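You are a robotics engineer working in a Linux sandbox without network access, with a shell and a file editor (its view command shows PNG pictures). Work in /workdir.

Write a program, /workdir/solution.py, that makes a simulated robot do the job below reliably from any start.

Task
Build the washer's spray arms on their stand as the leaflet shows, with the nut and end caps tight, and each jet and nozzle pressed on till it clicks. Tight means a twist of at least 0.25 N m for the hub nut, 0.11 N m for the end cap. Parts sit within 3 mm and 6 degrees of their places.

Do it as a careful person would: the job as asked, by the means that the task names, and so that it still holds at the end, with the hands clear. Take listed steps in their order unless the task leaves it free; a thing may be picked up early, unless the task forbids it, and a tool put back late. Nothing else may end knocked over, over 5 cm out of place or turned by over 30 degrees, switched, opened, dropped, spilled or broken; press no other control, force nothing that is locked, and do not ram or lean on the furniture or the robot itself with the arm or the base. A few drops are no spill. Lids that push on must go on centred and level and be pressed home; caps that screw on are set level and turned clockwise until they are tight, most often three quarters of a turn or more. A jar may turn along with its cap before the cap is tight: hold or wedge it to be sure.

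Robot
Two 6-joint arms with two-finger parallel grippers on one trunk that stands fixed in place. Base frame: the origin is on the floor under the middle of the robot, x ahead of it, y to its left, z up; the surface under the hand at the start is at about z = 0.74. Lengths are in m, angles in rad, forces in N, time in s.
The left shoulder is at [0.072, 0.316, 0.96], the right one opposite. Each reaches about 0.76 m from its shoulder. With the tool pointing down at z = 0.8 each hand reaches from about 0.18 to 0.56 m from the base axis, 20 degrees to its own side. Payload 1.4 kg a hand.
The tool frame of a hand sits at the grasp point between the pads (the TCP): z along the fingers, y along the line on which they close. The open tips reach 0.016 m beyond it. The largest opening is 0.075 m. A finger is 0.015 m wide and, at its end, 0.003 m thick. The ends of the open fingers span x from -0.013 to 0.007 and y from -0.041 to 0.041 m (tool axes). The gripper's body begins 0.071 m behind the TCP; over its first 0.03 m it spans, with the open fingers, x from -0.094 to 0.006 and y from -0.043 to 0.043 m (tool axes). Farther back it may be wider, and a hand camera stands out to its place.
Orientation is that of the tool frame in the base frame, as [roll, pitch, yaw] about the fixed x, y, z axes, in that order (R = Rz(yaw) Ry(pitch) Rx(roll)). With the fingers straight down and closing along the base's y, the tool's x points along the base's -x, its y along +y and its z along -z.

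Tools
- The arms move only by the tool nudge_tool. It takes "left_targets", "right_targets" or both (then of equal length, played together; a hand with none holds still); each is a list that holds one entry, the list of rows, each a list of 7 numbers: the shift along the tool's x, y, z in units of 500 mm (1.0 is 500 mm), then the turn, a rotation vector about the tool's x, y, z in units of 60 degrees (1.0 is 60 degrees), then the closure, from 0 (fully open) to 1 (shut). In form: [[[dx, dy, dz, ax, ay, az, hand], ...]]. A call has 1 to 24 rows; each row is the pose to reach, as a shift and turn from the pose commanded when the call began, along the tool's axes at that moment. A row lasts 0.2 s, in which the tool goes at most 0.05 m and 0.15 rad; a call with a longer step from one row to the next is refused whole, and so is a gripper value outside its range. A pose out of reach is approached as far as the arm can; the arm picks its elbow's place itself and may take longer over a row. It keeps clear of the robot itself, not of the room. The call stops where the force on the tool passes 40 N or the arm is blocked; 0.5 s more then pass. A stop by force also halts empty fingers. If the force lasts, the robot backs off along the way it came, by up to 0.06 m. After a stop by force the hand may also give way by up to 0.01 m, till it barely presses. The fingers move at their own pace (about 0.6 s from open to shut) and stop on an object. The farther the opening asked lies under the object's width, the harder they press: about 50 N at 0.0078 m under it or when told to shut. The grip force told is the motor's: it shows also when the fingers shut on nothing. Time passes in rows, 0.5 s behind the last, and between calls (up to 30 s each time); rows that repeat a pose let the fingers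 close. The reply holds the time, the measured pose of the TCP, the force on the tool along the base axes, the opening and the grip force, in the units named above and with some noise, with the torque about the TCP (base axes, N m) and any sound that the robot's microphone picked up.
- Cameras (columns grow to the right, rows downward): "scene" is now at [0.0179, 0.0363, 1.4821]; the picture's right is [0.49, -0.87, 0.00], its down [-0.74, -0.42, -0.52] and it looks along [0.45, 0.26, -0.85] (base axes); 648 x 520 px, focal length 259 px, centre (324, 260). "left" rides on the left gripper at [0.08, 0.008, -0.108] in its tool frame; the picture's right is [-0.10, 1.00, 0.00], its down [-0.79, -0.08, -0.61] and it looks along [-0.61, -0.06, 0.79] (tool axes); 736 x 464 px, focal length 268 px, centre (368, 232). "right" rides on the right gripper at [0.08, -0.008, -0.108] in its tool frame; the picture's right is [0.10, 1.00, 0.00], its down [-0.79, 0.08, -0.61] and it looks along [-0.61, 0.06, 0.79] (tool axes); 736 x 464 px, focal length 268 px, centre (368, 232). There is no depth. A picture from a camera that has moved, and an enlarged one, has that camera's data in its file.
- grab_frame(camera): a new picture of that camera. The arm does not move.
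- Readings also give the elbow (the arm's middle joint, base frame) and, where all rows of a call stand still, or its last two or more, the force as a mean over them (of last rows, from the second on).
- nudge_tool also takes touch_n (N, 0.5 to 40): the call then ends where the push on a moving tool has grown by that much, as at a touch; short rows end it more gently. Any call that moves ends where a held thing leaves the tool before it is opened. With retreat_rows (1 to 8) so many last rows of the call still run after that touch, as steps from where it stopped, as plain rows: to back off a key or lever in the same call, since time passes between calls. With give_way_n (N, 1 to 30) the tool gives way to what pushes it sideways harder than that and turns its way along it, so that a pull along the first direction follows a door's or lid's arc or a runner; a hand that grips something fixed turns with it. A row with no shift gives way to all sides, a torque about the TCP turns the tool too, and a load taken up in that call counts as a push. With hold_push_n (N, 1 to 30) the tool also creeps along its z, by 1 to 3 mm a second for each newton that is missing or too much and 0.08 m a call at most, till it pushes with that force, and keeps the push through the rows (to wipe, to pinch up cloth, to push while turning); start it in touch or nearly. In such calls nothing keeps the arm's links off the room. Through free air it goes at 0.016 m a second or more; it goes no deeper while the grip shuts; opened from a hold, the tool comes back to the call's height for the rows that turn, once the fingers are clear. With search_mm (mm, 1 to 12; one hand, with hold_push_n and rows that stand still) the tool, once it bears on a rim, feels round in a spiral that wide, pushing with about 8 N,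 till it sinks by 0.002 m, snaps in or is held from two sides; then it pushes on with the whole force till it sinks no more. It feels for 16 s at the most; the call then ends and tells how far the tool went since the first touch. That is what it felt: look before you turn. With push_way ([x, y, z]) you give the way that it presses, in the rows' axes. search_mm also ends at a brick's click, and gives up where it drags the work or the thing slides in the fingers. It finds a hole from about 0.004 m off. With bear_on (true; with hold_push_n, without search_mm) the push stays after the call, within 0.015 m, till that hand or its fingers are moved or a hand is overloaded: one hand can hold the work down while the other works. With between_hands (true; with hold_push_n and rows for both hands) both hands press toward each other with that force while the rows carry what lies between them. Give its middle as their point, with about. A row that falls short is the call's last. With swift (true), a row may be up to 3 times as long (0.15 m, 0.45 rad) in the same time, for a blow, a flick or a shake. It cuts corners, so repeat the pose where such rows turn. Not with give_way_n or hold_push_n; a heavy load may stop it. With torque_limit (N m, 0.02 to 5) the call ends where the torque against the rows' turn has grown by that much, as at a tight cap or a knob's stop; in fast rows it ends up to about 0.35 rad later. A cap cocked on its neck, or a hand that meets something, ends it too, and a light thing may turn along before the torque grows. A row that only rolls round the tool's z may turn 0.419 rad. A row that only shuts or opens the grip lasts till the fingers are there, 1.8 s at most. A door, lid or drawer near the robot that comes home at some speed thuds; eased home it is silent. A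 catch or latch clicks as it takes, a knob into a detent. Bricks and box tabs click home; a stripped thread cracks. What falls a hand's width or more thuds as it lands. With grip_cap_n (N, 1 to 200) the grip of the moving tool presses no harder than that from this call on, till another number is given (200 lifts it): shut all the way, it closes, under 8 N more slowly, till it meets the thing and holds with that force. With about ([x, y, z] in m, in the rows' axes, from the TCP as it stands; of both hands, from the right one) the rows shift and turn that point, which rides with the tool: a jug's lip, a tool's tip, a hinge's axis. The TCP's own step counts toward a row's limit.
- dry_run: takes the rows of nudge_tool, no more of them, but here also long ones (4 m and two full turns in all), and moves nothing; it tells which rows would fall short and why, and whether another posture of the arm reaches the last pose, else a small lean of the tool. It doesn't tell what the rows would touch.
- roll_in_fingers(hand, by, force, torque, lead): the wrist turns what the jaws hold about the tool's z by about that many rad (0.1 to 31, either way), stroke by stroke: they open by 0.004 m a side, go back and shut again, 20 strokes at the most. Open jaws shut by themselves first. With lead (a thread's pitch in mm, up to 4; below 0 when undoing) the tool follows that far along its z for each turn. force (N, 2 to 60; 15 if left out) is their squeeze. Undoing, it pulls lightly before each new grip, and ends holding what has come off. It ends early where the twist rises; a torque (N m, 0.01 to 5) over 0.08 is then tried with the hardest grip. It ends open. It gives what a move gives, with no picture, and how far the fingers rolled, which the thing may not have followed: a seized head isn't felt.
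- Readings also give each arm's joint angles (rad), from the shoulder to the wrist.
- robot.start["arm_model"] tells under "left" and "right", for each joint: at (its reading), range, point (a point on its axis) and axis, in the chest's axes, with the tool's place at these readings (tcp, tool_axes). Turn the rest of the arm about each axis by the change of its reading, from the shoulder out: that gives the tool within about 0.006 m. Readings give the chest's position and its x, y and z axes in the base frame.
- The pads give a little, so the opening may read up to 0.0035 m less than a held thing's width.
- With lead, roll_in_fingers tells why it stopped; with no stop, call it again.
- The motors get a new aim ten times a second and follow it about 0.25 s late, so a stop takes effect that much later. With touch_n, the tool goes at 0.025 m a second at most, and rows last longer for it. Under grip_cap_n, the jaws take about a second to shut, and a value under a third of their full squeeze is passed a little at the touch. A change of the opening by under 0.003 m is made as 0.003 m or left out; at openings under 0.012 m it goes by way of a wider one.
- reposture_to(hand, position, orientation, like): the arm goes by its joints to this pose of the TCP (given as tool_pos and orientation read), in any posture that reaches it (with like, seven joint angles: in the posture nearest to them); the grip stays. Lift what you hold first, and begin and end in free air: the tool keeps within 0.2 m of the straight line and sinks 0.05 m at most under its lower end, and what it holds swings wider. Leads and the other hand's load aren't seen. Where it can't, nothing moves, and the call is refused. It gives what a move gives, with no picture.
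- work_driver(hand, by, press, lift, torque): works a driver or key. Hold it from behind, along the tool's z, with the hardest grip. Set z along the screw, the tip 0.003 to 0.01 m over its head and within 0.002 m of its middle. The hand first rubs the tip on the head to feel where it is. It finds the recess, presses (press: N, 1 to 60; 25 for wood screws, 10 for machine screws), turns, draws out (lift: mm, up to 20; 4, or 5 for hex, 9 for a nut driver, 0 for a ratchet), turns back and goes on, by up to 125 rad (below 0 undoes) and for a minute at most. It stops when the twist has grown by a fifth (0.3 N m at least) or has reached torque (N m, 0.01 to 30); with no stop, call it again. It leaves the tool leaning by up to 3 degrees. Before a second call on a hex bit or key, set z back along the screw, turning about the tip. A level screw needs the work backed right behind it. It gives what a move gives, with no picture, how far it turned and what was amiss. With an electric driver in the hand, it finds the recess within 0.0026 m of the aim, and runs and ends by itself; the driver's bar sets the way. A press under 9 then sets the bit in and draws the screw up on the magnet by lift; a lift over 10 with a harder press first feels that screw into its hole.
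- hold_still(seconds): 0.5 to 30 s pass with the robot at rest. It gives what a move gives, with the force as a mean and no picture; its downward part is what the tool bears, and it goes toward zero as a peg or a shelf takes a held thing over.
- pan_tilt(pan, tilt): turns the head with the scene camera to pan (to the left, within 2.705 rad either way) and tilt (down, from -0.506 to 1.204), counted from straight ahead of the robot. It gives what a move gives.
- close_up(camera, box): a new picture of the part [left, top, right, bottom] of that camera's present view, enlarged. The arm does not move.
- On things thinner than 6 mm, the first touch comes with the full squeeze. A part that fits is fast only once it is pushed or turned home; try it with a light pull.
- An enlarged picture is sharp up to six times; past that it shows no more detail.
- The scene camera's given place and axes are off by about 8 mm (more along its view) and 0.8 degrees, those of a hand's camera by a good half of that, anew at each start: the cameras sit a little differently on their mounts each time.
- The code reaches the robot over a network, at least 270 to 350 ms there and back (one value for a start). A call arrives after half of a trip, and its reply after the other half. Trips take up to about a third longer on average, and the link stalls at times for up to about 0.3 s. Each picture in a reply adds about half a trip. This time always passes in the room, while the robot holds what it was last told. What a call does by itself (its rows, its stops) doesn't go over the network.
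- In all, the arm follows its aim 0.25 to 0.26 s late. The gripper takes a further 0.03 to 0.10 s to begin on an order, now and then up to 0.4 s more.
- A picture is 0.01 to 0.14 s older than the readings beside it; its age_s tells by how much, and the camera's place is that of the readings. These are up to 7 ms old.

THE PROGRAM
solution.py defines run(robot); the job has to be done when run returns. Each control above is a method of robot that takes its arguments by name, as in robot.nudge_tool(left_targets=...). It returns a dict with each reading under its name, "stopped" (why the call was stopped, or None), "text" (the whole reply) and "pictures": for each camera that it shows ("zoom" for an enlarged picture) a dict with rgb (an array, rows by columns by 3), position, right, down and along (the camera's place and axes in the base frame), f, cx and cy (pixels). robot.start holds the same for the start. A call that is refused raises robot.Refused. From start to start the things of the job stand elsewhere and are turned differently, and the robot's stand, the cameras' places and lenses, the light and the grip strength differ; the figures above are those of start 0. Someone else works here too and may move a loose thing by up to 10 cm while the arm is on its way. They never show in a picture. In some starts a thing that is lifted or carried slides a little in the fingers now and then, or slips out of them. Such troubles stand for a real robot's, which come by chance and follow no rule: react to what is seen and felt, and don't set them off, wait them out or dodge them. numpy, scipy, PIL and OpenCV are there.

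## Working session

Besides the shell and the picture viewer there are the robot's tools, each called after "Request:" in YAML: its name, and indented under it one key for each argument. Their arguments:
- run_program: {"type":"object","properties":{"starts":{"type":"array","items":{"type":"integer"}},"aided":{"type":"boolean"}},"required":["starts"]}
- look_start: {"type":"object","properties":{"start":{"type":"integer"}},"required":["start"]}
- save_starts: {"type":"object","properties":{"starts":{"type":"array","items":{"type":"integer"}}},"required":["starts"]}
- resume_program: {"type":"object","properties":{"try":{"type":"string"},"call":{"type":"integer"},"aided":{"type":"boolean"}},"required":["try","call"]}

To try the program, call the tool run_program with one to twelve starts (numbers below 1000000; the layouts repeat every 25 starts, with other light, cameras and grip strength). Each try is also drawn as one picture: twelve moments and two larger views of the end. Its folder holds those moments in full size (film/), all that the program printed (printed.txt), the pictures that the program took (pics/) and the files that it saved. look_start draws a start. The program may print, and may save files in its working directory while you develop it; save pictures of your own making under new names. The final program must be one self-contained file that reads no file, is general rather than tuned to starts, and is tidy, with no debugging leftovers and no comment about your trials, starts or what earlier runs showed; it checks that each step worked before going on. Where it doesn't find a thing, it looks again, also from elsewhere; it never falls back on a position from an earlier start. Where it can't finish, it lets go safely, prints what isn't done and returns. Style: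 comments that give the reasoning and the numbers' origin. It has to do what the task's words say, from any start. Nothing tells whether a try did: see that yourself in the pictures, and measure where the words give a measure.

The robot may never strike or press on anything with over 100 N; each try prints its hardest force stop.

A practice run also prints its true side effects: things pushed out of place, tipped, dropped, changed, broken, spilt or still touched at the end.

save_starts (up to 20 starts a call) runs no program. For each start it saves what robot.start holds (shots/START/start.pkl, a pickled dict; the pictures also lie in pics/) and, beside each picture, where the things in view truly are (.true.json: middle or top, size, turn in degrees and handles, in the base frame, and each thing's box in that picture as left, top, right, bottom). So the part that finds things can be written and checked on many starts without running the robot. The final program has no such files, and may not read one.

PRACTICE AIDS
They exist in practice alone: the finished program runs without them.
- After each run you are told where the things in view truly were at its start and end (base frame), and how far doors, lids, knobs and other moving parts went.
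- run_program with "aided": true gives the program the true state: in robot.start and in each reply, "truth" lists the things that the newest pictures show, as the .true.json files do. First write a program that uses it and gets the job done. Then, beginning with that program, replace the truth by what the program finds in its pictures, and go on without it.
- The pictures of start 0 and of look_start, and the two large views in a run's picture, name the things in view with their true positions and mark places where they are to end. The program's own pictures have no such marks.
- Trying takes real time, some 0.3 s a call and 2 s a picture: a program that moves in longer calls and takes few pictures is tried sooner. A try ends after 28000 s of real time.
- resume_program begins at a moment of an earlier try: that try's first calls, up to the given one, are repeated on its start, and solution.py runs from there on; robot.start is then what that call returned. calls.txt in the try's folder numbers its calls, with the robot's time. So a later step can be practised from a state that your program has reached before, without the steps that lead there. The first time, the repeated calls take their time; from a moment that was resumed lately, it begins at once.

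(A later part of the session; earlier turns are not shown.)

```bash
cd /workdir/src; cat g_find.py h_bench.py
```

```text
from f_cal import *
# ---------------------------------------------------------------- parts seen from close by

class Part:
    """A part at the pose T; `grip` is its pose in the tool while held, `seat` where it was mounted.
    It is `perched` if it stays on top of its seat and has to be taken off again."""

    def __init__(self, kind, T):
        self.kind, self.T, self.grip, self.seat, self.perched = kind, T, None, None, False

    @property
    def middle(self):
        return middle(self.kind, self.T)


def middle(kind, T):
    return apply(T, [0, 0, kind.height / 2])


def flat(z):
    """A level ground. Grounds are functions that give the height under each point."""
    return lambda X: z


def resting(kind, R, X, ground):
    """The pose with the axes R that has its middle over X and lies on the ground. The ground is
    taken a little inside the part's rim, lest a wall beside it count."""
    T = pose(R, X - R[:, 2] * kind.height / 2)
    P = apply(T, kind.feet)
    return shift(T, (ground(X + (0.7 if kind.round else 1) * (P - X)) - P[:, 2]).max() * UP)


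def attitudes(kind, R):
    """The ways that a part may have come to rest: on an end, on its side, or leaning on an edge."""
    if not kind.round:
        return [rz(heading_of(R[:, 0]) + yaw * DEG) @ rx(roll * DEG) for yaw in (-4, -2, 0, 2, 4) for roll in range(-44, 45, 22)]
    leans = ((0, 1), (22, 8), (65, 8), (90, 24), (115, 8), (158, 8), (180, 1))
    leans = leans[:2 if kind.height < 0.01 else 4] if kind.reversible else leans
    return [rz(2 * np.pi * k / n) @ ry(lean * DEG) for lean, n in leans for k in range(n)]


def leaning(T):
    """How far a part is from lying square on an end or on its side."""
    return abs((angle_between(T[:3, 2], UP) + np.pi / 4) % (np.pi / 2) - np.pi / 4)


def lowest(kind, T):
    return apply(T, kind.points)[:, 2].min()


def squared(kind, T, ground):
    """Takes the picture's error out of the pose of a part that lies square."""
    if leaning(T) > (6 if kind.round else 2) * DEG:
        return shift(T, max(0, TABLE - lowest(kind, T)) * UP)
    lean = angle_between(T[:3, 2], UP)
    back = rotm(unit(np.cross(UP, T[:3, 2])) * (np.round(lean / (np.pi / 2)) * np.pi / 2 - lean))
    square = resting(kind, back @ T[:3, :3], middle(kind, T), ground)
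    return square if abs(square[2, 3] - T[2, 3]) < 0.007 else T


def locate(view, kind, X, ground, reach, turns):
    """The rating and the pose of a part that rests within `reach` of X, turned in one of these ways."""
    grain = max(np.clip(kind.radius / 28, 0.35 * MM, MM), 0.6 * (X - view.eye) @ view.T[:3, 2] / view.f)
    search = Search(view.patch(X, kind.radius + kind.height / 2 + reach, grain), kind.tint, least=0.5 if kind.round else 0.25)
    view = view.behind(search.patch.hiders)

    def grounded(T):
        for _ in range(2):
            centre = middle(kind, T)
            height = middle(kind, resting(kind, T[:3, :3], centre, ground))[2]
            T = shift(T, view.on_level(view.project(centre), height) - centre)
        return T

    def polished(T):
        # The readings leave the height of the ground uncertain by 3 mm.
        prior = stiffness(np.eye(3), [0.02, 0.02, 0.003], 0.15 if len(turns) > 1 else 0.03)
        T = refine([view], kind.shape, T, T, prior, grain * np.array([5, 3, 2, 1.2]), kind.tint, kind.edge_count)[0]
        return search.map(kind.shape, T, 0, kind.edge_count)[0, 0], T

    # Most parts lie square, so a leaning pose has to fit a little better to be believed.
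    worth = lambda fit: fit[0] - 0.05 * (kind.round and leaning(fit[1]) > 8 * DEG)
    tries = sorted((search.best(kind.shape, resting(kind, R, X, ground), reach) for R in turns), key=worth)
    found = [polished(grounded(T)) for _, T in tries[-5:]]
    T = max(found, key=worth)[1]
    if len(turns) > 1:
        # The ways tried lie far apart, so the best one is varied once more.
        nudges = [rotm(9 * DEG * T[:3, :3] @ rz(a)[0]) for a in np.arange(6) * np.pi / 3] if kind.round else [
            rotm(a * DEG * T[:3, 0]) for a in (-10, 10)]
        found += [polished(pose(R, middle(kind, T)) @ shift(T, -middle(kind, T))) for R in nudges]
    say('      locate', kind.name, [(round(float(f[0]), 2), round(angle_between(f[1][:3, 2], UP) / DEG)) for f in found])  #DBG
    return max(found, key=worth)
from g_find import *
# ---------------------------------------------------------------- the bench as a whole

STUD_TOP = 0.123


class Seat:
    """Where a part belongs: at (x, z) on the stand or on an arm, going on over a tip at `entry`.
    It stays `catch` too high until it is screwed or pressed."""

    def __init__(self, kind, on, x, z, entry, catch=0., yaw=0):
        self.kind, self.on, self.part = kind, on, None
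        self.T, self.depth, self.catch = pose(rz(yaw * DEG), np.array([x, 0, z]) * MM), (entry - z) * MM, catch * MM
        self.turned = 0.        # how far its part has been screwed on
        # The part has to pass the stud's top on its way, and hovers so that the camera sees both.
        self.tall = STUD_TOP - z * MM if on is None else self.depth
        self.hover = self.tall + (0.018 if self.tall > self.depth + MM else 0.03)


def leaflet():
    """The seats in the leaflet's order."""
    column = [Seat(RING, None, 0, 40, 101), Seat(WASH_ARM, None, 0, 49, 101), Seat(SPACER, None, 0, 69, 101),
              Seat(RINSE_ARM, None, 0, 88, 101, yaw=90), Seat(WASHER, None, 0, 102, 123), Seat(NUT, None, 0, 105.5, 123, 10)]
    return (column + [Seat(CAP, column[1], x, 20, 30, 6) for x in NECK_X]
            + [Seat(JET, column[1], x, 20, 28, 5.3) for x in JET_X]
            + [Seat(NOZZLE, column[3], x, 14, 22, 5.3) for x in NOZZLE_X])


def level(T):
    return pose(rz(heading_of(T[:3, 0])), [*T[:2, 3], TABLE])


class Bench:
    """What is known of the table: the stand, the boards and their frame, the parts and their seats."""

    def __init__(self, stand, frame, boards):
        self.stand, self.frame, self.boards = Part(STAND, stand), frame, boards
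        self.parts, self.seats = [], leaflet()
        self.reserved, self.letdowns = [], []       # room to keep free; parts that were not where they seemed
        self.fixtures = [TRUNK, (LEAFLET, frame)]
        self.fixed = Relief(np.full(CELLS, TABLE, np.float32), self.fixtures).heights

    def on_table(self, X, border):
        """The table reaches 0.66 m to each side of the boards' middle, and over 0.4 m along them."""
        return np.all(np.abs(apply(inv(self.frame), X)[..., :2]) < np.array([0.42, 0.66]) - border, -1)

    def loose(self, kind=None):
        return [p for p in self.parts if p.seat is None and p.grip is None and kind in (None, p.kind)]

    def missing(self):
        """The kinds of the parts whose place is not known."""
        kinds = [seat.kind for seat in self.seats]
        for part in self.parts:
            kinds.remove(part.kind)
        return kinds

    def let_down(self, kind, X):
        """How often a part of this kind was not to be had at X."""
        return sum(k is kind and norm(X - at) < 0.015 for k, at in self.letdowns)

    def room_for(self, part):
        return all(norm(part.middle - other.middle) > 0.8 * min(part.kind.radius, other.kind.radius) for other in self.loose())

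    def place_of(self, seat, stand=None):
        """A seat's pose in the base frame; for None, the stand's."""
        if seat is None:
            return self.stand.T if stand is None else stand
        return self.place_of(seat.on, stand) @ seat.T

    def note(self, seat, T):
        """Notes where a mounted arm was seen, which has some play on the post, or else the stand."""
        if seat is None:
            self.stand.T = level(T)
        else:
            self.stand.T = level(pose(self.stand.T[:3, :3], T[:3, 3]))
            seat.T = pose(rz(heading_of(T[:3, 0]) - heading_of(self.stand.T[:3, 0])), seat.T[:3, 3])

    def assembly(self, *but, around=None):
        """The stand and what is on it; `around` gives a seat and the pose in which its carrier was seen."""
        stand = self.stand.T if around is None else around[1] @ inv(self.place_of(around[0].on, np.eye(4)))
        mounted = [(s.kind.shape, self.place_of(s, stand)) for s in self.seats if s.part and s.part not in but]
        return mounted + ([] if self.stand in but else [(STAND.shape, stand)])

    def relief(self, *but, more=()):
        boards = [(BOARD + rests + pegs, T) for rests, pegs, T in zip(RESTS, PEGS, self.boards)]
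        parts = [(p.kind.shape, p.T) for p in self.loose() if p not in but]
        return Relief(self.fixed, boards + self.assembly(*but) + parts + list(more))

    def ground(self, kind):
        """What a part of this kind may lie on. Only the arms and the washer have rests."""
        rested = kind is WASHER or not kind.round
        things = [(BOARD + rests * rested, T) for rests, T in zip(RESTS, self.boards)] + [(STAND.shape[:1], self.stand.T)]
        relief = Relief(np.full(CELLS, TABLE, np.float32), things)
        return lambda X: relief.height(X, None if kind.round else 1)


# ---------------------------------------------------------------- planning a part's way

MOVE = 3.       # each pick and put costs as much as this much awkwardness


def free_spots(bench, part, count, apart):
    """Places on the bare table that leave the hand room. Two in three are easy to reach for one
    hand, the others for both."""
    relief = bench.relief(part, more=bench.reserved)
    x, y = (a.ravel() for a in np.meshgrid(np.arange(0.06, 0.62, 0.02), np.arange(-0.8, 0.9, 0.02)))
    X = np.c_[x, y, np.full(len(x), TABLE)]
    around = lambda r: relief.height(X[:, None] + circle(r / MM, 0, n=12), 3).max(1) - TABLE
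    reach = np.array([norm((X - shoulder(side))[:, :2]) for side in SIDES.values()])
    cost = 20 * around(0.05) + 8 * around(0.1) + 2 * norm(X - part.middle)
    cost[(np.maximum(around(0), around(min(part.kind.radius, 0.03))) > MM) | ~bench.on_table(X, 0.1)] = np.inf
    spots = []
    while len(spots) < count and np.isfinite(cost.min()):
        needed = reach.max(0) if len(spots) % 3 == 2 else reach.min(0)
        spots.append(X[np.argmin(cost + ((needed - 0.36) / 0.1) ** 2)])
        cost[norm(X - spots[-1]) < apart] = np.inf
    return spots


def places_for(bench, part, turns):
    """Poses in which the part could be laid on the table, turned in one of these ways."""
    kind, relief = part.kind, bench.relief(part, more=bench.reserved)
    spots = free_spots(bench, part, *((6, 0.09) if kind.round else (45, 0.05)))
    poses = [resting(kind, R, X, flat(TABLE)) for X in spots for R in turns]
    return [T for T in poses if relief.height(apply(T, kind.skin), 2).max() < TABLE + MM
            and bench.on_table(apply(T, kind.skin), 0.02).all()]


def lay_downs(bench, part):
    """Poses in which the part could be laid down on its way."""
    turns = [np.eye(3)]
    if not part.kind.round:
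        turns = [rz(a) for a in np.arange(8) * np.pi / 8]
    elif part.T[2, 2] < 0.97:
        turns += [rx(np.pi)] + [rz(a) @ ry(np.pi / 2) for a in np.arange(8) * np.pi / 4]
    return places_for(bench, part, turns)


def mounting_stances(arm, bench, seat, relief, whim):
    """As `stances`, for a part on its seat. The hand camera has to see the seat past the part."""
    T = bench.place_of(seat)
    tip = T[:3, 3] + seat.depth * UP

    def extra(arm, P):
        # The seat may turn out to be 10 mm farther off than it seems now.
        high = shift(P, seat.hover * UP + 0.01 * unit((T[:3, 3] - shoulder(arm.side)) * [1, 1, 0]))
        eyes = apply(high, [arm.lens[:3, 3]])[:, 0]
        cost = 4. * ~in_sight(relief, eyes, tip) + (whim(arm, P) if whim else 0)
        return np.where(leeway(arm.side, arm.roughly(high)) > 0.08, cost, np.inf)

    cost, P, roomy = stances(arm, seat.kind, T, relief, extra)
    cost += ((TILTS - 5 * DEG) / (20 * DEG)) ** 2
    allowed = (TILTS > -16 * DEG) & (TILTS < 41 * DEG)
    return np.where(allowed, cost, np.inf), P, roomy


def next_move(arms, bench, part, seat, whim=None):
    """The first leg of the cheapest way of the part to its seat, or, without one, to any free
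    spot. Gives the arm, its stance for the pick and the put, and the pose to lay the part down
    in (None for the seat itself), or None if there is no way. `whim` adds to the cost of each
    pose, to vary a second try."""
    kind, relief = part.kind, bench.relief(part)
    picks = [stances(arm, kind, part.T, relief, whim) for arm in arms]

    def best(picks, puts, slants):
        """A part may be let go slanting by a few steps of tilt; it falls on its face then."""
        options = []
        for arm, pick, put in zip(arms, picks, puts):
            for slant in slants:
                total = pick[0] + np.roll(put[0], -slant) + 0.3 * slant ** 2 + MOVE
                i = total.argmin()
                j = (i + slant) % len(TILTS)
                options.append((total[i], arm, (pick[1][i], pick[2][i]), (put[1][j], put[2][j])))
        return min(options, key=lambda option: option[0])

    mounts = seat and [mounting_stances(arm, bench, seat, relief, whim) for arm in arms]
    options = [best(picks, mounts, (0,)) + (None,)] if seat else []
    if (not options or options[0][0] > 2 * MOVE + 3) and any(np.isfinite(pick[0]).any() for pick in picks):
        poses = lay_downs(bench, part)
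        stops = [[stances(arm, kind, T, relief) for arm in arms] for T in poses]
        slants = range(-3, 4) if kind.round else range(-2, 3)
        rest = np.array([best(stop, mounts, (0,))[0] if seat else MOVE * (1 - T[2, 2]) for stop, T in zip(stops, poses)])
        if seat and len(poses) and part.T[2, 2] < 0.97:
            table = np.array([[stance[0] for stance in stop] for stop in stops])
            eased = np.min([np.roll(table, -s, 2) + 0.3 * s ** 2 for s in slants], 0)
            legs = (table[:, None] + eased[None]).min((2, 3)) + MOVE
            for _ in range(3):
                rest = np.minimum(rest, (legs + rest).min(1))
        for stop, T, left in zip(stops, poses, rest):
            leg = best(picks, stop, slants)
            options.append((leg[0] + left,) + leg[1:] + (T,))
    choice = min(options, key=lambda option: option[0], default=(np.inf,))
    if not np.isfinite(choice[0]):
        return None
    say('   plan', kind.name, round(choice[0], 1), choice[1].hand, 'tilts', [round(angle_between(s[0][:3, 2], -UP) / DEG) for s in choice[2:4]], 'roomy', choice[2][1], choice[3][1], 'to', None if choice[4] is None else (choice[4][:3, 3], choice[4][:3, 2]))  #DBG
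    return choice[1:]


def blocker(arms, bench, part):
    """A neighbour that keeps the hands from a part and can itself be taken, or None."""
    for other in sorted(bench.loose(), key=lambda other: norm(other.middle - part.middle)):
        if other is not part and norm(other.middle - part.middle) < 0.17 + other.kind.radius:
            relief = bench.relief(part, other)
            freed = any(np.isfinite(stances(arm, part.kind, part.T, relief)[0]).any() for arm in arms)
            if freed and next_move(arms, bench, other, None):
                return other


def shoulder_distance(X):
    return np.min([norm((X - shoulder(side))[..., :2]) for side in SIDES.values()], 0)


def handy(bench):
    """Whether a hand can point straight down at the nut and at each cap."""
    return all(shoulder_distance(bench.place_of(s)[:3, 3]) < 0.44 for s in bench.seats if s.kind in (NUT, CAP))


def plan_stand(arms, bench):
    """The nut and the caps need a hand that points straight down, which it does only within
    0.44 m of its shoulder. Gives the arm, its grip on the post, and the stand's poses on the
    way to a place where all seats are that near."""
    start, plate = bench.stand.T, oblong(100, 70, 0, 15)
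    plate = np.vstack([plate, (plate + np.roll(plate, 1, 0)) / 2])
    x, y, yaw = (a.ravel() for a in np.meshgrid(np.arange(0.24, 0.5, 0.01), np.arange(-0.2, 0.21, 0.02) + start[1, 3],
                                                np.arange(-40, 41, 5) * DEG))
    goals = pose(rz(yaw) @ start[:3, :3], np.c_[x, y, np.full(len(x), TABLE)])
    # The fingers can turn the stand only while it slides, by about 3 rad a metre.
    length = norm(goals[:, :3, 3] - start[:3, 3])
    cost = np.where(np.abs(yaw) < 3 * length, 2 * yaw ** 2 + 2 * length, np.inf)
    for seat in bench.seats[5:]:
        X = bench.place_of(seat, goals)[:, :3, 3]
        cost += ((shoulder_distance(X) - 0.3) / (0.14 if seat.kind in (NUT, CAP) else 0.2)) ** 6
        cost += (np.maximum(0, FRONT + 0.09 - X[:, 0]) / 0.03) ** 2
    ways = pose(rz(yaw[:, None] * SHARES) @ start[:3, :3],
                start[:3, 3] + (goals[:, None, :3, 3] - start[:3, 3]) * SHARES[:, None])
    relief = bench.relief(*bench.loose(), bench.stand)
    cost[relief.height(apply(ways[:, 2:], plate), 2).max((1, 2)) > TABLE + MM] = np.inf
    for part in bench.loose():
        cost += (1. if part.kind.round else 4.) * in_the_way(part, ways)
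    for way in ways[np.argsort(cost)[:min(200, np.isfinite(cost).sum())]]:
        options = []
        for arm, quarter, tilt in itertools.product(arms, range(4), np.arange(0, 50, 5) * DEG):
            grip = pose(rz(quarter * np.pi / 2)) @ grip_pose(STAND, tilt)
            options.append((effort(arm, way @ grip, relief, 0.018, 0.05).max() + tilt + quarter % 2, arm, grip))
        total, arm, grip = min(options, key=lambda option: option[0])
        if total < 5:
            return arm, grip, way
    raise Trouble('found no place for the stand within reach')


SHARES = np.linspace(0, 1, 9)


def in_the_way(part, ways):
    """Whether a part lies in the plate's path, or where the arms will hang over it."""
    X = apply(part.T, part.kind.skin if not part.kind.round else [[0, 0, 0]])
    size = part.kind.width / 2 if part.kind.round else 0
    local = np.abs(apply(inv(ways), X))[..., :2] - size
    within = lambda local, a, b: np.all(local < (a, b), -1).any(-1)
    return within(local, 0.125, 0.095).any(-1) | within(local[..., -1, :, :], 0.2, 0.06) | within(local[..., -1, :, :], 0.05, 0.165)
```

```bash
cd /workdir/src; cat i_hands.py
```

```text
from h_bench import *
# ---------------------------------------------------------------- taking and laying down

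HOVER = 0.055
PARK = np.array([1.2, -0.5, 1.3, 1.2, 0, 0])        # folded at the robot's side, out of the head's view


def fold(arm, relief):
    travel(arm, arm.true_pose(PARK * [arm.side, 1, 1, 1, 1, 1], 0), relief, rest=0)
    arm.parked = True


def park(arm, bench):
    if not arm.parked:
        fold(arm, bench.relief())


def wake(arm, bench):
    """Only one arm is over the table at a time."""
    park(arm.other, bench)
    if arm.parked:
        arm.restate()       # a stop of the other arm resets this one's command, too
        arm.parked = False


def go(arm, goal, bench, rest=3):
    wake(arm, bench)
    travel(arm, goal, bench.relief(), rest)


def span_of(kind, reach):
    return min(2 * (kind.radius + reach) + kind.height, 0.4)


def refit_surroundings(view, bench, part):
    """The fingers pass within millimetres of boards and neighbours, so those are measured in the
    same picture as the part."""
    for i, T in enumerate(bench.boards):
        if np.all(np.abs(apply(inv(T), part.middle)[:2]) < (0.175 + 0.05, 0.11 + 0.05)):
            prior = stiffness(np.eye(3), [0.004, 0.004, 0.002], [0.002, 0.002, 0.01])
            behind = view.behind(view.hiders + [(p.kind.shape, p.T) for p in bench.loose()])
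            seen, share, _ = refine([behind], BOARD, T, T, prior, np.array([8, 6, 4, 2.5, 1.5]) * MM, DARK, 1500)
            say('      board', i, round(share, 2), mmdeg(diff(seen, T)))  #DBG
            if share > 0.6:
                bench.boards[i] = level(seen)
    for other in bench.loose():
        if other is not part and other.kind.round and norm(other.middle - part.middle) < 0.04 + other.kind.radius + part.kind.width / 2:
            rating, T = locate(view, other.kind, other.middle, flat(lowest(other.kind, other.T)), 0.008, [other.T[:3, :3]])
            if rating > other.kind.convincing:
                other.T = shift(other.T, (middle(other.kind, T) - other.middle) * [1, 1, 0])


def inspect(arms, bench, part):
    """Finds how a part lies, from close by; if need be from a second side."""
    kind, relief = part.kind, bench.relief()
    arm = min(arms, key=lambda arm: norm(part.middle - shoulder(arm.side)))
    places = viewpoints(arm, part.middle + kind.height / 2 * UP, relief, 0.19 if kind.round else 0.24)
    others = [P for P in places if angle_between(P[:3, 0], places[0][:3, 0]) > 0.7]
    for place, reach in zip(places[:1] + others[:1], (0.016, 0.03)):
        go(arm, place, bench)
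        view = arm.look(part.middle, max(0.13, span_of(kind, reach + 0.005)), bench.assembly())
        refit_surroundings(view, bench, part)
        ground = bench.ground(kind)
        rating, T = locate(view, kind, part.middle, ground, reach, attitudes(kind, part.T[:3, :3]))
        say('   inspect', kind.name, round(rating, 2), mmdeg(middle(kind, T) - part.middle), T[:3, 2], 'ground', round(lowest(kind, T), 4))  #DBG
        show(view, [(kind.shape, T)] + [(BOARD + r + p, B) for r, p, B in zip(RESTS, PEGS, bench.boards)], 'inspect %s %.2f' % (kind.name, rating), count=kind.edge_count * 3); keep(view, 'inspect', kind=kind, pose=T)  #DBG
        if rating > kind.convincing + kind.lookalike / 2:
            part.T = squared(kind, T, ground)
            return
    bench.letdowns.append((kind, part.middle))
    raise Trouble('the %s is not where it was' % kind.name)


def fit_grip(view, kind, T, expected):
    """The pose of a part in the fingers at T, its rating and the share of its edges that are met.
    The pads centre and square it, but it may lie anywhere along them, and may swivel. An outline
    alone may pass a swivel off as a change of distance, so a poor fit is tried from other starts."""
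    X = middle(kind, expected)
    search = Search(view.patch(X, min(kind.radius, 0.12) + 0.022, np.clip(kind.radius / 28, 0.3 * MM, MM)), kind.tint)
    prior, fits = stiffness(T[:3, :3], [0.004, 0.002, 0.004], [0.03, 0.1, 0.03]), []
    for swivel, farther in itertools.product((0, -1, 1, -2, 2, -3, 3), (0, -0.003, 0.003)):
        guess = pose(rotm(swivel * (10 if kind.round else 2) * DEG * T[:3, 1]), X) @ shift(expected, -X)
        start = search.best(kind.shape, shift(guess, farther * unit(X - view.eye)), 0.008)[1]
        seen, share, _ = refine([view], kind.shape, start, guess, prior, np.array([2, 1.3, 0.8, 0.5, 0.35]) * MM,
                                kind.tint, 2 * kind.edge_count)
        rating = search.map(kind.shape, seen, 0, kind.edge_count)[0, 0]
        fits.append((share + rating - 0.02 * abs(swivel) - 5 * abs(farther), seen, rating, share))
        if share > (0.88 if kind.round else 0.65):
            break
    return max(fits, key=lambda fit: fit[0])[1:]


def see_grip(arm):
    """Measures how the part sits between the fingers."""
    part, T = arm.held, arm.T
    kind, expected = part.kind, T @ part.grip
    view = arm.look(middle(kind, expected), span_of(kind, 0.012))
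    seen, rating, share = fit_grip(view, kind, T, expected)
    say('   grip', kind.name, round(rating, 2), round(share, 2), 'change', mmdeg(diff(inv(T) @ seen, part.grip)), 'middle', mmdeg(middle(kind, inv(T) @ seen)), 'width', arm.width)  #DBG
    show(view, [(kind.shape, seen)], 'grip %s %.2f' % (kind.name, rating), count=kind.edge_count * 3); keep(view, 'grip', kind=kind, pose=seen, tool=T, width=arm.width)  #DBG
    if arm.width < kind.width - 0.005 or rating < kind.convincing - 0.15 and share < 0.5:
        raise Trouble('the %s is no longer in the fingers' % kind.name)
    part.grip = inv(T) @ seen


def approach(arm, bench, part, goal):
    """Hovers over the part for a last look. Gives the goal, moved along with the part."""
    kind = part.kind
    go(arm, raised(arm, goal, HOVER), bench)
    view = arm.look(part.middle, span_of(kind, 0.022), bench.assembly())
    rating, T = locate(view, kind, part.middle, flat(lowest(kind, part.T)), 0.018, [part.T[:3, :3]])
    say('   hover', kind.name, round(rating, 2), mmdeg(diff(T, part.T)))  #DBG
    show(view, [(kind.shape, T)], 'hover %s %.2f' % (kind.name, rating), count=kind.edge_count * 3); keep(view, 'hover', kind=kind, pose=T)  #DBG
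    if rating < kind.convincing - 0.1:
        raise Trouble('the %s has been moved' % kind.name)
    # The size in the picture tells the height only to 2 mm, and a grip too high is worse than one too low.
    X = middle(kind, T)
    T = shift(T, view.on_level(view.project(X), min(X[2], (X[2] + part.middle[2]) / 2)) - X)
    goal = shift(goal, middle(kind, T) - part.middle) if kind.round else T @ inv(part.T) @ goal
    part.T = T
    return within_reach(arm, goal, 0.003)


def pick(arm, bench, part, stance, slack=0.002):
    """Takes the part; the fingers may stay `slack` wider than it is."""
    kind, (goal, roomy) = part.kind, stance
    arm.jaws(opening(kind, roomy))
    goal = approach(arm, bench, part, goal)
    arm.line(raised(arm, goal, 0.03), raised(arm, goal, 0.006))
    arm.poise(goal, TIP, 1.3 * MM, kind.round and abs(part.T[2, 2]) > 0.9, -0.002)
    high = arm.dip(goal, TIP)
    grip = inv(arm.T) @ part.T
    if high < 0.007:
        arm.jaws(0)
    say('   shut', arm.width, arm.reply[arm.hand + '_finger_force'], mmdeg(diff(arm.T, goal)))  #DBG
    if high >= 0.007 or not -0.004 < arm.width - kind.width < slack:
        arm.jaws(opening(kind, roomy))
        arm.line(raised(arm, arm.T, HOVER))
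        bench.letdowns.append((kind, part.middle))
        raise Trouble('the fingers missed the %s' % kind.name)
    part.grip, part.perched, arm.held = shift(grip, [0, -middle(kind, grip)[1], 0]), False, part
    arm.line(raised(arm, arm.T, 0.04), rest=3)


def let_go(arm, roomy, rise=0.04):
    part = arm.held
    part.T = arm.T @ part.grip
    arm.jaws(max(opening(part.kind, roomy), min(arm.width + 0.01, OPEN)))
    arm.held = part.grip = None
    arm.line(raised(arm, arm.T, rise), rest=1)


def lay(arm, goal, X, roomy):
    """Lets the held part down on the table at X, with the hand turned as in `goal`."""
    part = arm.held
    # Aiming 1.5 mm too low costs under a newton, and spares the part a fall.
    down = resting(part.kind, (goal @ part.grip)[:3, :3], X, flat(TABLE - 1.5 * MM))
    goal = within_reach(arm, down @ inv(part.grip), 0.02)
    arm.line(raised(arm, goal, 0.02), raised(arm, goal, 0.008))
    arm.dip(goal, TIP)
    say('   put', mmdeg(diff(arm.T, goal)))  #DBG
    let_go(arm, roomy)


def put(arm, bench, stance, T):
    part, (goal, roomy) = arm.held, stance
    go(arm, raised(arm, goal, 0.04), bench)
    see_grip(arm)
    lay(arm, goal, middle(part.kind, T), roomy)
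    part.T = resting(part.kind, T[:3, :3], part.middle, flat(TABLE))


def set_down(arm, bench):
    """Lays the held part on a free spot, leaning as it does now."""
    part = arm.held
    part.T = arm.T @ part.grip
    poses = places_for(bench, part, [rz(a) @ part.T[:3, :3] for a in np.arange(0, 360, 20) * DEG])
    goals = np.reshape(poses, (-1, 4, 4)) @ inv(part.grip)
    cost = effort(arm, shift(goals, 0.004 * UP), bench.relief(), arm.width, opening(part.kind, True))
    cost += 3 * norm(goals[:, :3, 3] - arm.T[:3, 3])
    if not np.isfinite(cost).any():
        raise Trouble('found no place to lay the %s down' % part.kind.name)
    best = cost.argmin()
    go(arm, raised(arm, goals[best], 0.04), bench)
    lay(arm, goals[best], middle(part.kind, poses[best]), True)


def hand_poses(arm, X, rolls):
    """Poses with the fingertips at X, from all the sides and slants that may come into question."""
    heading, tilt, roll = (a.ravel() for a in np.meshgrid(np.arange(-90, 91, 7.5), np.arange(-10, 73, 2), rolls))
    R = pointing(heading_of(X - shoulder(arm.side)) + heading * DEG, tilt * DEG) @ rz(roll * DEG)
    return pose(R, X - R @ TIP)


def snatch(arms, bench, part):
    """Takes a part by any grip that holds, such as end to end, and lays it down nearer.
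    Gives whether there was such a grip."""
    kind, relief, options = part.kind, bench.relief(part), []
    diagonal = np.hypot(kind.width, kind.height)
    for arm, depth in itertools.product(arms, (6, 3)):
        # Fingertips that end at the middle would squirt the part out.
        P = hand_poses(arm, part.middle + 2 * MM * UP, [0]) @ pose(p=[0, 0, depth * MM])
        askew = np.sin(2 * angle_between(P[:, :3, 1], part.T[:3, 2])) ** 2
        cost = effort(arm, P, relief, kind.width, opening(kind, True)) + askew + np.abs(P[:, 2, 0]) - depth / 2
        options.append((cost.min(), arm, P[cost.argmin()]))
    cost, arm, goal = min(options, key=lambda option: option[0])
    if np.isfinite(cost):
        pick(arm, bench, part, (goal, True), diagonal + 0.002 - kind.width)
        set_down(arm, bench)
    return np.isfinite(cost)


def rake(arms, bench, part):
    """Draws a part some centimetres nearer, or away from its neighbours, with the shut fingers
    on the far edge of its top. On its side the hand reaches 3 cm farther than it can grip."""
    kind, relief, options = part.kind, bench.relief(part), []
    rim = apply(part.T, kind.points)
    for arm, angle in itertools.product(arms, np.arange(-180, 180, 22.5) * DEG):
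        way = rz(angle) @ unit((shoulder(arm.side) - part.middle) * [1, 1, 0])
        path = part.middle + np.arange(1, 11)[:, None] * 0.005 * way
        clear = relief.height(path[:, None] + circle(kind.width / 2 / MM, 0, n=8), 0).max(1) < rim[:, 2].min() + 0.003
        length = 0.005 * np.argmin(np.r_[clear & bench.on_table(path, 0.05), False])
        X = np.r_[(part.middle - way * kind.width * 0.6)[:2], rim[:, 2].max()]
        P = hand_poses(arm, X, [-90, 0, 90])
        P = shift(P, (X[2] - apply(P, finger_points(0, 0)[0])[..., 2].min(1))[:, None] * UP)
        cost = sum(effort(arm, shift(P, d - 0.004 * UP), relief, 0, 0, upright=False) for d in (0, length * way))
        cost += 2 * P[:, :3, 2] @ way + 2 * angle ** 2 + 100 * (0.05 - length)
        if length > 0.015:
            options.append((cost.min(), arm, P[cost.argmin()], length * way))
    cost, arm, goal, stroke = min(options, key=lambda option: option[0], default=(np.inf, None, None, None))
    if not np.isfinite(cost):
        raise Trouble('no hand can get at the %s' % kind.name)
    say('   rake', round(cost, 1), arm.hand, mmdeg(stroke), 'tilt', round(angle_between(goal[:3, 2], -UP) / DEG), goal[:3, 0])  #DBG
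    arm.jaws(0)
    goal = approach(arm, bench, part, goal)
    arm.line(raised(arm, goal, 0.025), raised(arm, goal, 0.006))
    arm.settle(goal, TIP, 2 * MM)
    arm.line(shift(goal, -0.004 * UP), shift(goal, stroke - 0.005 * UP), step=0.005)
    say('   raked', mmdeg(diff(arm.T, goal)))  #DBG
    arm.line(raised(arm, arm.T, 0.04))
    part.T = shift(part.T, 0.7 * stroke)


def drag_stand(arm, bench, grip, way):
    """Slides the stand along the table by its post."""
    arm.jaws(0.05)
    go(arm, raised(arm, bench.stand.T @ grip, 0.1), bench)
    T = see_stand(arm, bench)
    goal = T @ grip
    arm.line(raised(arm, goal, 0.06), goal)
    arm.settle(goal, TIP, 2 * MM)
    arm.jaws(0)
    say('   post', arm.width, mmdeg(diff(arm.T, goal)))  #DBG
    if arm.width > 0.012:
        grip = inv(T) @ arm.T
        # The first steps only bend the soft joints, till they pull with the 20 N that it takes.
        path = steps(T, shift(way[-1], (T[2, 3] - TABLE) * UP), 0.02, 0.07)
        for P in path[:1] + path + path[-1:]:
            arm.strain(P @ grip)
            say('   dragged', mmdeg(diff(arm.T, P @ grip)), arm.reply[arm.hand + '_force'], arm.width)  #DBG
        arm.relax()
        bench.stand.T = level(arm.T @ inv(grip))
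    arm.jaws(0.05)
    arm.line(raised(arm, arm.T, 0.1), rest=3)
    bench.stand.T = level(see_stand(arm, bench))


def see_stand(arm, bench):
    view = arm.look(bench.stand.T[:3, 3] + 0.03 * UP, 0.26, bench.assembly(bench.stand))
    seen = sight_stand(view, bench.stand.T, 0.025, 31 * DEG)
    show(view, [(STAND.shape, seen[0] if seen else bench.stand.T)], 'stand', count=1500)  #DBG
    if not seen:
        raise Trouble('the stand is not where it was')
    return seen[0]
```

```bash
cd /workdir/src; cat j_mount.py l_job.py
```

```text
from i_hands import *
# ---------------------------------------------------------------- seats seen from close by

def see_seat(arm, bench, seat, before=None):
    """The pose of what carries the seat (the stand or an arm), as this arm sees it from where it
    is now, and a close-up. The longest thing in view tells the distance, the close-up the rest."""
    guide = seat.on or next((s for s in bench.seats[3::-2] if s.part and s is not seat), None)
    carried = inv(bench.place_of(guide)) @ bench.place_of(seat.on)
    expected = bench.place_of(seat.on) if before is None else before
    held = [(arm.held.kind.shape, arm.T @ arm.held.grip)] if arm.held else []
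    tip = (expected @ seat.T)[:3, 3] + seat.depth * UP
    wide = arm.look(tip, 0.22)
    close = arm.look((tip + arm.T[:3, 3]) / 2, 0.05 + 2 * min(seat.kind.radius, 0.03))
    fingers = wide.hiders

    def hide_all_but(thing, carrier):
        wide.hiders = close.hiders = fingers + held + bench.assembly(thing, around=(seat, carrier))

    thing = guide.part if guide else bench.stand
    hide_all_but(thing, expected)
    shape, T = thing.kind.shape, expected @ inv(carried)
    search = Search(wide.patch(tip, 0.15, 0.8 * MM))
    swings, reach = ((-4, -2, 0, 2, 4), 0.014) if before is None else ((-1.5, 0, 1.5), 0.006)
    rating = lambda t: t[0]
    tries = [max((search.best(shape, moved(T, np.r_[wide.T[:3, 2] * d * MM, UP * a * DEG]), reach, 900) for a in swings), key=rating)
             for d in (0, -3, 3, -6, 6, -10, 10)]
    tries[before is not None:] = sorted(tries[before is not None:], key=rating, reverse=True)
    prior = stiffness(np.eye(3), 0.004, [0.012, 0.012, 0.03])
    fits = []
    for _, start in tries:
        hide_all_but(thing, start @ carried)
        T = refine([wide], shape, start, start, prior, np.array([3, 2, 1.5]) * MM, None, 1200)[0]
        fits.append(refine([wide, close], shape, T, start, prior, np.array([1.5, 1, 0.7, 0.5]) * MM, None, 1200))
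        if fits[-1][1] > 0.75:
            break
    T, share, H = max(fits, key=lambda fit: fit[1])
    carrier = T @ carried
    say('   guide', [round(t[0], 2) for t in tries], [round(f[1], 2) for f in fits], mmdeg(diff(carrier @ seat.T, expected @ seat.T)), 'sd', mmdeg(np.sqrt(np.diag(np.linalg.inv(H)))))  #DBG
    if share < 0.45:
        for v in (wide, close): show(v, [(shape, T)], 'badseat', count=2000)  #DBG
        raise Trouble('the stand is not where it was')
    if guide and seat.on is None and not bench.seats[5].part:
        # An arm has half a millimetre and two degrees of play on the post.
        first = carrier  #DBG
        hide_all_but(bench.stand, carrier)
        prior = stiffness(np.eye(3), 0.0004, [0.001, 0.001, 0.03])
        carrier, share, H = refine([wide, close], STAND.shape, carrier, carrier, prior, np.array([3, 2, 1.2, 0.7]) * MM, None, 1200)
        say('   post', round(share, 2), mmdeg(diff(carrier @ seat.T, first @ seat.T)))  #DBG
    for v in (wide, close): show(v, [(shape, T), ((seat.on.kind if seat.on else STAND).shape, carrier)] + held, 'seat %.2f' % share, count=2000); keep(v, 'seat%d' % (v is close), kind=seat.kind, pose=carrier, tool=arm.T, width=arm.width, seat=seat.T, held=arm.held and arm.held.kind, grip=arm.held and arm.held.grip)  #DBG
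    bench.note(guide, T)
    close.hiders = fingers
    return carrier, close


def see_mounted(arm, bench, seat, carrier=None, convincing=0.3):
    """The pose of the seat's part as this arm sees it, and how far that is from the seat."""
    kind = seat.kind
    carrier, close = see_seat(arm, bench, seat, carrier)
    close.hiders = close.hiders + bench.assembly(seat.part, around=(seat, carrier))
    home = carrier @ seat.T
    grain = np.clip(kind.radius / 28, 0.3 * MM, MM)
    search = Search(close.patch(middle(kind, home), min(kind.radius, 0.12) + 0.025, grain), kind.tint)
    heights = np.arange(-3, 14) * MM
    ratings = [search.map(kind.shape, shift(home, z * UP), 1, kind.edge_count).max() for z in heights]
    start = shift(home, heights[np.argmax(ratings)] * UP)
    prior = stiffness(np.eye(3), [0.001, 0.001, 0.004], 0.03)
    T, share, _ = refine([close], kind.shape, start, start, prior, np.array([1.5, 1, 0.7, 0.5]) * MM, kind.tint, 2 * kind.edge_count)
    rating = search.map(kind.shape, T, 0, kind.edge_count)[0, 0]
    off = diff(inv(carrier) @ T, seat.T)
    say('   mounted', kind.name, round(rating, 2), round(share, 2), mmdeg(off), np.round(ratings, 2))  #DBG
    show(close, [(kind.shape, T)], 'mounted %s %.2f' % (kind.name, rating), count=kind.edge_count * 3); keep(close, 'mounted', kind=kind, pose=T, carrier=carrier, seat=seat.T)  #DBG
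    return (T, off) if rating > convincing else (None, None)


# ---------------------------------------------------------------- mounting

def tool_on(seat, carrier, part, near):
    """The tool's pose, as like `near` as can be, that has the part on its seat."""
    T, now = carrier @ seat.T, (near @ part.grip)[:3, :3]
    if part.kind.round:
        axis = np.cross(now[:, 2], T[:3, 2])
        R = rotm(unit(axis) * angle_between(now[:, 2], T[:3, 2])) @ now
    else:
        R = T[:3, :3] @ rz(np.pi * (now[:, 0] @ T[:3, 0] < 0))
    return pose(R, T[:3, 3]) @ inv(part.grip)


def line_up(arm, bench, seat, near, aside):
    """Brings the part to just over its seat's tip. Gives the tool's pose for the seated part."""
    part = arm.held
    go(arm, raised(arm, tool_on(seat, bench.place_of(seat.on), part, near), seat.hover), bench)
    carrier = see_seat(arm, bench, seat)[0]
    see_grip(arm)
    goal = tool_on(seat, carrier, part, near)
    arm.line(shift(goal, (seat.tall + 0.014) * UP), shift(goal, (seat.depth + 0.008) * UP))
    arm.poise(shift(goal, seat.depth * UP), part.grip[:3, 3], 2 * MM, part.kind.round)
    carrier = see_seat(arm, bench, seat, carrier)[0]
    goal = shift(tool_on(seat, carrier, part, near), aside)
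    arm.poise(shift(goal, (seat.depth - MM) * UP), part.grip[:3, 3], 0.7 * MM, part.kind.round)
    return goal, carrier


def lower(arm, seat, goal):
    """Lets the part down over the tip. Gives whether it went on, rather than on top or beside."""
    point = arm.held.grip[:3, 3]
    off = lambda: apply(arm.T, point) - apply(goal, point)
    arm.dip(shift(goal, max(seat.depth - 0.01, 0) * UP), point)
    say('   entered', mmdeg(off()), arm.reply[arm.hand + '_force'], arm.width)  #DBG
    if seat.catch:
        return off()[2] < (seat.depth + seat.catch) / 2 + 0.3 * MM and norm(off()[:2]) < 3.5 * MM
    if off()[2] > seat.depth - 0.005:
        return False
    arm.line(goal, step=0.008)
    arm.dip(goal, point)
    say('   lowered', mmdeg(off()), arm.reply[arm.hand + '_force'], arm.width)  #DBG
    return off()[2] < 0.008 and norm(off()[:2]) < 5 * MM


def press(arm):
    """Pushes the held plug home, no harder than it takes (5 to about 25 N)."""
    clicks = arm.clicks
    for newtons in (5, 9, 13, 17, 21, 26, 31):
        if arm.clicks == clicks:
            arm.bear(newtons, arm.held.grip[:3, 3])
            say('      bear', newtons, mmdeg((arm.T @ arm.held.grip)[:3, 3]), arm.reply[arm.hand + '_force'], arm.width)  #DBG


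def mount(arm, bench, seat, stance, dice):
    """Sets the held part on its seat, and presses it till it clicks if it is a plug. Gives the
    pose in which the seat's carrier was seen."""
    part, (near, roomy) = arm.held, stance
    for attempt in range(3):
        # A second try is aimed a little aside, lest the same small error of sight spoil it too.
        goal, carrier = line_up(arm, bench, seat, near, attempt * dice.normal(0, 0.4 * MM, 3) * [1, 1, 0])
        clicks = arm.clicks
        done = lower(arm, seat, goal)
        if part.kind in (JET, NOZZLE):
            if done and arm.clicks == clicks:
                press(arm)
            done = arm.clicks > clicks
        if arm.width < part.kind.width - 0.005:
            raise Trouble('the %s is no longer in the fingers' % part.kind.name)
        arm.relax()
        if done:
            part.seat, seat.part, seat.turned = seat, part, 0.
            let_go(arm, roomy)
            return carrier
        say('   NOT ON', attempt); show(arm.look(apply(arm.T, TIP), 0.08), [], 'noton')  #DBG
        arm.line(shift(goal, (seat.depth + 0.012) * UP))
    raise Trouble('the %s does not go on' % part.kind.name)


def check(arm, bench, seat, carrier, slack):
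    """Gives the pose of the seat's part and how much too high it sits. If that is more than
    `slack`, or it is not on its seat, it counts as loose again."""
    part = seat.part
    T, off = see_mounted(arm, bench, seat, carrier)
    if T is None or off[2] > slack or norm(off[:2]) > 0.003:
        part.seat = seat.part = None
        if T is not None:
            part.T, part.perched = T, True
        raise Trouble('the %s does not sit right' % part.kind.name)
    return T, off[2]


# ---------------------------------------------------------------- screwing

def turning_stance(arm, X, kind, relief):
    """The longest range through which the hand can roll while it points straight down at X,
    and its pose in the middle of that range."""
    spins = np.arange(-180, 180, 5) * DEG
    P = pose(pointing(heading_of(X - shoulder(arm.side)) + spins), X + TIP)
    free = np.isfinite(effort(arm, P, relief, kind.width, opening(kind, True)))
    runs = [list(run) for ok, run in itertools.groupby(range(len(P)), free.__getitem__) if ok]
    run = max(runs, key=len, default=[0])
    return (len(run) - 1) * 5 * DEG, P[run[len(run) // 2]]


def screwed(T, angle, pitch):
    """The pose turned clockwise about the upright through it, and down the thread."""
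    return pose(rz(-angle) @ T[:3, :3], T[:3, 3] - angle / (2 * np.pi) * pitch * UP)


def stroke(arm, kind, goal, angle, pitch, **stop):
    """Takes the part anew, half the angle back from the pose `goal`, and turns it through that
    angle. Gives how far it went, and whether it went all the way."""
    def arc(T, a, b, pitch):
        return [arm.angles(screwed(T, x, pitch)) for x in np.linspace(a, b, int(abs(b - a) / 0.14) + 2)[1:]]

    start = screwed(goal, -angle / 2, 0)
    arm.follow(arc(goal, -diff(arm.T, goal)[5], -angle / 2, 0))
    arm.dip(start, TIP, 1)
    arm.settle(start, TIP, 1.5 * MM, True)
    arm.jaws(0)
    if not -0.004 < arm.width - kind.width < 0.002:
        raise Trouble('the fingers missed the %s' % kind.name)
    start = arm.T
    free = arm.follow(arc(start, 0, angle, pitch), 1, **stop)
    went = angle / 2 - diff(arm.T, screwed(start, angle / 2, 0))[5]
    say('      stroke', round(went / DEG), free, mmdeg(arm.T[:3, 3] - goal[:3, 3]), arm.reply[arm.hand + '_force'], arm.reply[arm.hand + '_torque'], arm.width)  #DBG
    arm.jaws(opening(kind, True))
    return went, free


def tighten(arms, bench, seat):
    """Screws the nut or a cap on in strokes of half a turn, until two strokes in a row end at
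    a twist well above the one that counts as tight. The turns tell whether it is home then."""
    kind = seat.kind
    pitch, twist, bite = (1.6 * MM, 0.4, 8 * MM) if kind is NUT else (2 * MM, 0.25, 5 * MM)
    X, relief = apply(bench.place_of(seat), [0, 0, seat.catch + bite]), bench.relief(seat.part)
    room, goal, arm = max(((*turning_stance(arm, X, kind, relief), arm) for arm in arms), key=lambda t: t[0])
    angle, stops = min(room - 0.15, 3.1), 0
    say('   tighten', arm.hand, round(room / DEG))  #DBG
    if angle < 0.5:
        raise Trouble('no hand can turn the %s' % kind.name)
    arm.jaws(opening(kind, True))
    go(arm, raised(arm, goal, 0.045), bench)
    T, high = check(arm, bench, seat, None, seat.depth + 0.004)
    goal = shift(goal, apply(T, [0, 0, bite]) - X)
    sunk = lambda: seat.turned / (2 * np.pi) * pitch
    home = shift(goal, min(sunk() - seat.catch, 0) * UP)
    now = lambda: shift(home, max(seat.catch - sunk(), 0) * UP)
    arm.line(shift(goal, 0.02 * UP), shift(goal, 0.002 * UP))
    while stops < 2:
        if sunk() > seat.catch + 0.008:
            seat.turned = 0.
            raise Trouble('the %s does not get tight' % kind.name)
        went, free = stroke(arm, kind, now(), angle, pitch, torque_limit=twist)
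        seat.turned += went
        stops = 0 if free else stops + 1 if went < 0.6 else 1
    # Tight long before the thread's end, it is cocked: then it is undone, to be started anew.
    cocked = sunk() < 0.8 * seat.catch and high > 0.003
    say('   tight', round(seat.turned / 2 / np.pi, 2), 'turns')  #DBG
    while cocked and seat.turned > 0:
        seat.turned += stroke(arm, kind, now(), -angle, pitch)[0]
    arm.line(raised(arm, arm.T, 0.04), rest=1)
    if cocked:
        seat.turned = 0.
        raise Trouble('the %s stuck before it was home' % kind.name)
from k_survey import *
# ---------------------------------------------------------------- the job

class Job:
    def __init__(self, robot):
        self.robot, self.bench, self.done = robot, None, 0
        self.arms = [Arm(robot, hand) for hand in SIDES]
        self.arms[0].other, self.arms[1].other = self.arms[::-1]
        self.head, self.dice, self.setbacks = Head(robot, self.arms), np.random.default_rng(0), 0

    def persist(self, step, *arguments, tries=7):
        """Takes a step; after a setback it frees the hands, looks again and starts the step anew."""
        for self.setbacks in range(tries):
            try:
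                if self.setbacks:
                    self.recover()
                return step(*arguments)
            except (Trouble, self.robot.Refused) as trouble:
                print('Setback:', trouble)
                say('SETBACK', trouble, [(f.name, f.lineno) for f in traceback.extract_tb(trouble.__traceback__)][1:]); checkpoint(self, 'setback')  #DBG
        raise Trouble('too many setbacks')

    def free_hands(self):
        for arm in self.arms:
            if not arm.parked:
                arm.restate()
                if arm.held and arm.width > arm.held.kind.width - 0.005:
                    set_down(arm, self.bench)
                if arm.held:
                    self.bench.parts.remove(arm.held)
                    arm.held = None
                if arm.closure > 0.97:
                    arm.jaws(arm.width + 0.016)

    def recover(self):
        self.free_hands()
        if self.bench:
            survey(self.head, self.bench, 0.03 * (self.setbacks - 1))

    def look_round(self):
        # Nothing on the table that the arms start over is taller than the stand's 0.125 m.
        for arm in self.arms:
            fold(arm, Relief(np.full(CELLS, TABLE + 0.125, np.float32), []))
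        self.bench = first_look(self.head)

    def calibrate(self, arm):
        bench = self.bench
        arm.errors, arm.sightings = arm.USUAL.copy(), []
        wake(arm, bench)
        calibrate(arm, bench.stand.T, bench.relief(), self.dice)
        park(arm, bench)
        views = [self.head.view(), self.head.view(apply(bench.stand.T, oblong(200, 200, 0)))]
        if see_stand_from_afar(self.head, bench, views) > 0.008:
            raise Trouble('the stand was moved while the %s arm took its bearings' % arm.hand)

    def whim(self, arm, poses):
        return self.dice.uniform(0, 1.5 * min(self.setbacks, 2), len(poses))

    def get_at(self, part):
        """Does something about a part that allows none of the usual grips."""
        arms, bench = self.arms, self.bench
        if part.kind.round and snatch(arms, bench, part):
            return
        other = blocker(arms, bench, part)
        say('   blocker', other and other.kind.name)  #DBG
        if other:
            self.fetch(other, None)
        else:
            rake(arms, bench, part)

    def fetch(self, part, seat):
        """Lays the part down and takes it anew as often as it needs to be turned over, handed
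        over or drawn nearer. Gives the arm that holds it and its stance at the seat; without
        a seat, it leaves the part on a free spot."""
        arms, bench = self.arms, self.bench
        known = part.perched
        for _ in range(10):
            if not known:
                inspect(arms, bench, part)
            way, known = next_move(arms, bench, part, seat, self.whim), False
            try:
                if way is None:
                    self.get_at(part)
                    continue
                arm, take, give, T = way
                pick(arm, bench, part, take)
            except OutOfReach:
                # The last look found it farther off; the way is planned anew from that look.
                known = True
                continue
            see_grip(arm)
            if T is None:
                return arm, give
            put(arm, bench, give, T)
            if seat is None:
                return
        raise Trouble('the %s does not come to lie right' % part.kind.name)

    def place_stand(self):
        """Slides the stand to where the hands can work on it, after clearing its way."""
        arms, bench = self.arms, self.bench
        search(arms, bench)
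        for drags_left in (2, 1, 0):
            arm, grip, way = plan_stand(arms, bench) if drags_left and not handy(bench) else (None, None, bench.stand.T[None])
            bench.reserved = [(STAND.shape[:1], T) for T in way]
            bench.reserved += [(s.kind.shape, bench.place_of(s, way[-1])) for s in bench.seats if not s.kind.round]
            for part in bench.loose():
                if in_the_way(part, way):
                    self.fetch(part, None)
            if arm is None:
                return
            drag_stand(arm, bench, grip, way)

    def look_at(self, seat):
        """A part that has slipped from the fingers may have fallen on to its seat."""
        arms, bench = self.arms, self.bench
        part = Part(seat.kind, bench.place_of(seat))
        arm = min(arms, key=lambda arm: norm(part.middle - shoulder(arm.side)))
        for place in viewpoints(arm, part.middle + seat.depth * UP, bench.relief(), 0.19)[:1]:
            go(arm, place, bench)
            part.T, off = see_mounted(arm, bench, seat, None, 0.6)
            if part.T is not None:
                bench.parts.append(part)
                part.perched = seat.kind in (JET, NOZZLE) or off[2] > seat.catch + 0.004
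                if not part.perched:
                    part.seat, seat.part = seat, part

    def fill(self, seat):
        arms, bench, kind = self.arms, self.bench, seat.kind
        if seat.part is None and self.setbacks and kind in bench.missing():
            self.look_at(seat)
        if seat.part is None:
            if not bench.loose(kind):
                search(arms, bench)
            if not bench.loose(kind):
                raise Trouble('found no %s' % kind.name)
            X = bench.place_of(seat)[:3, 3]
            part = min(bench.loose(kind), key=lambda p: norm(p.middle - X) - p.perched + self.dice.uniform(0, 0.3 * self.setbacks))
            arm, stance = self.fetch(part, seat)
            carrier = mount(arm, bench, seat, stance, self.dice)
            if not seat.catch:
                check(arm, bench, seat, carrier, 0.004 + 0.001 * self.setbacks)
        if kind in (NUT, CAP):
            tighten(arms, bench, seat)

    def work(self):
        for seat in self.bench.seats[self.done:]:
            say('---- seat', self.done, seat.kind.name)  #DBG
            self.persist(self.fill, seat)
            self.done += 1
            checkpoint(self, seat.kind.name)  #DBG

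    def prepare(self):
        self.persist(self.look_round, tries=2)
        for arm in self.arms:
            self.persist(self.calibrate, arm, tries=3)
        checkpoint(self, 'calibrated')  #DBG
        self.persist(self.place_stand)
        checkpoint(self, 'placed')  #DBG

    def withdraw(self):
        self.free_hands()
        for arm in self.arms if self.bench else ():
            park(arm, self.bench)
```

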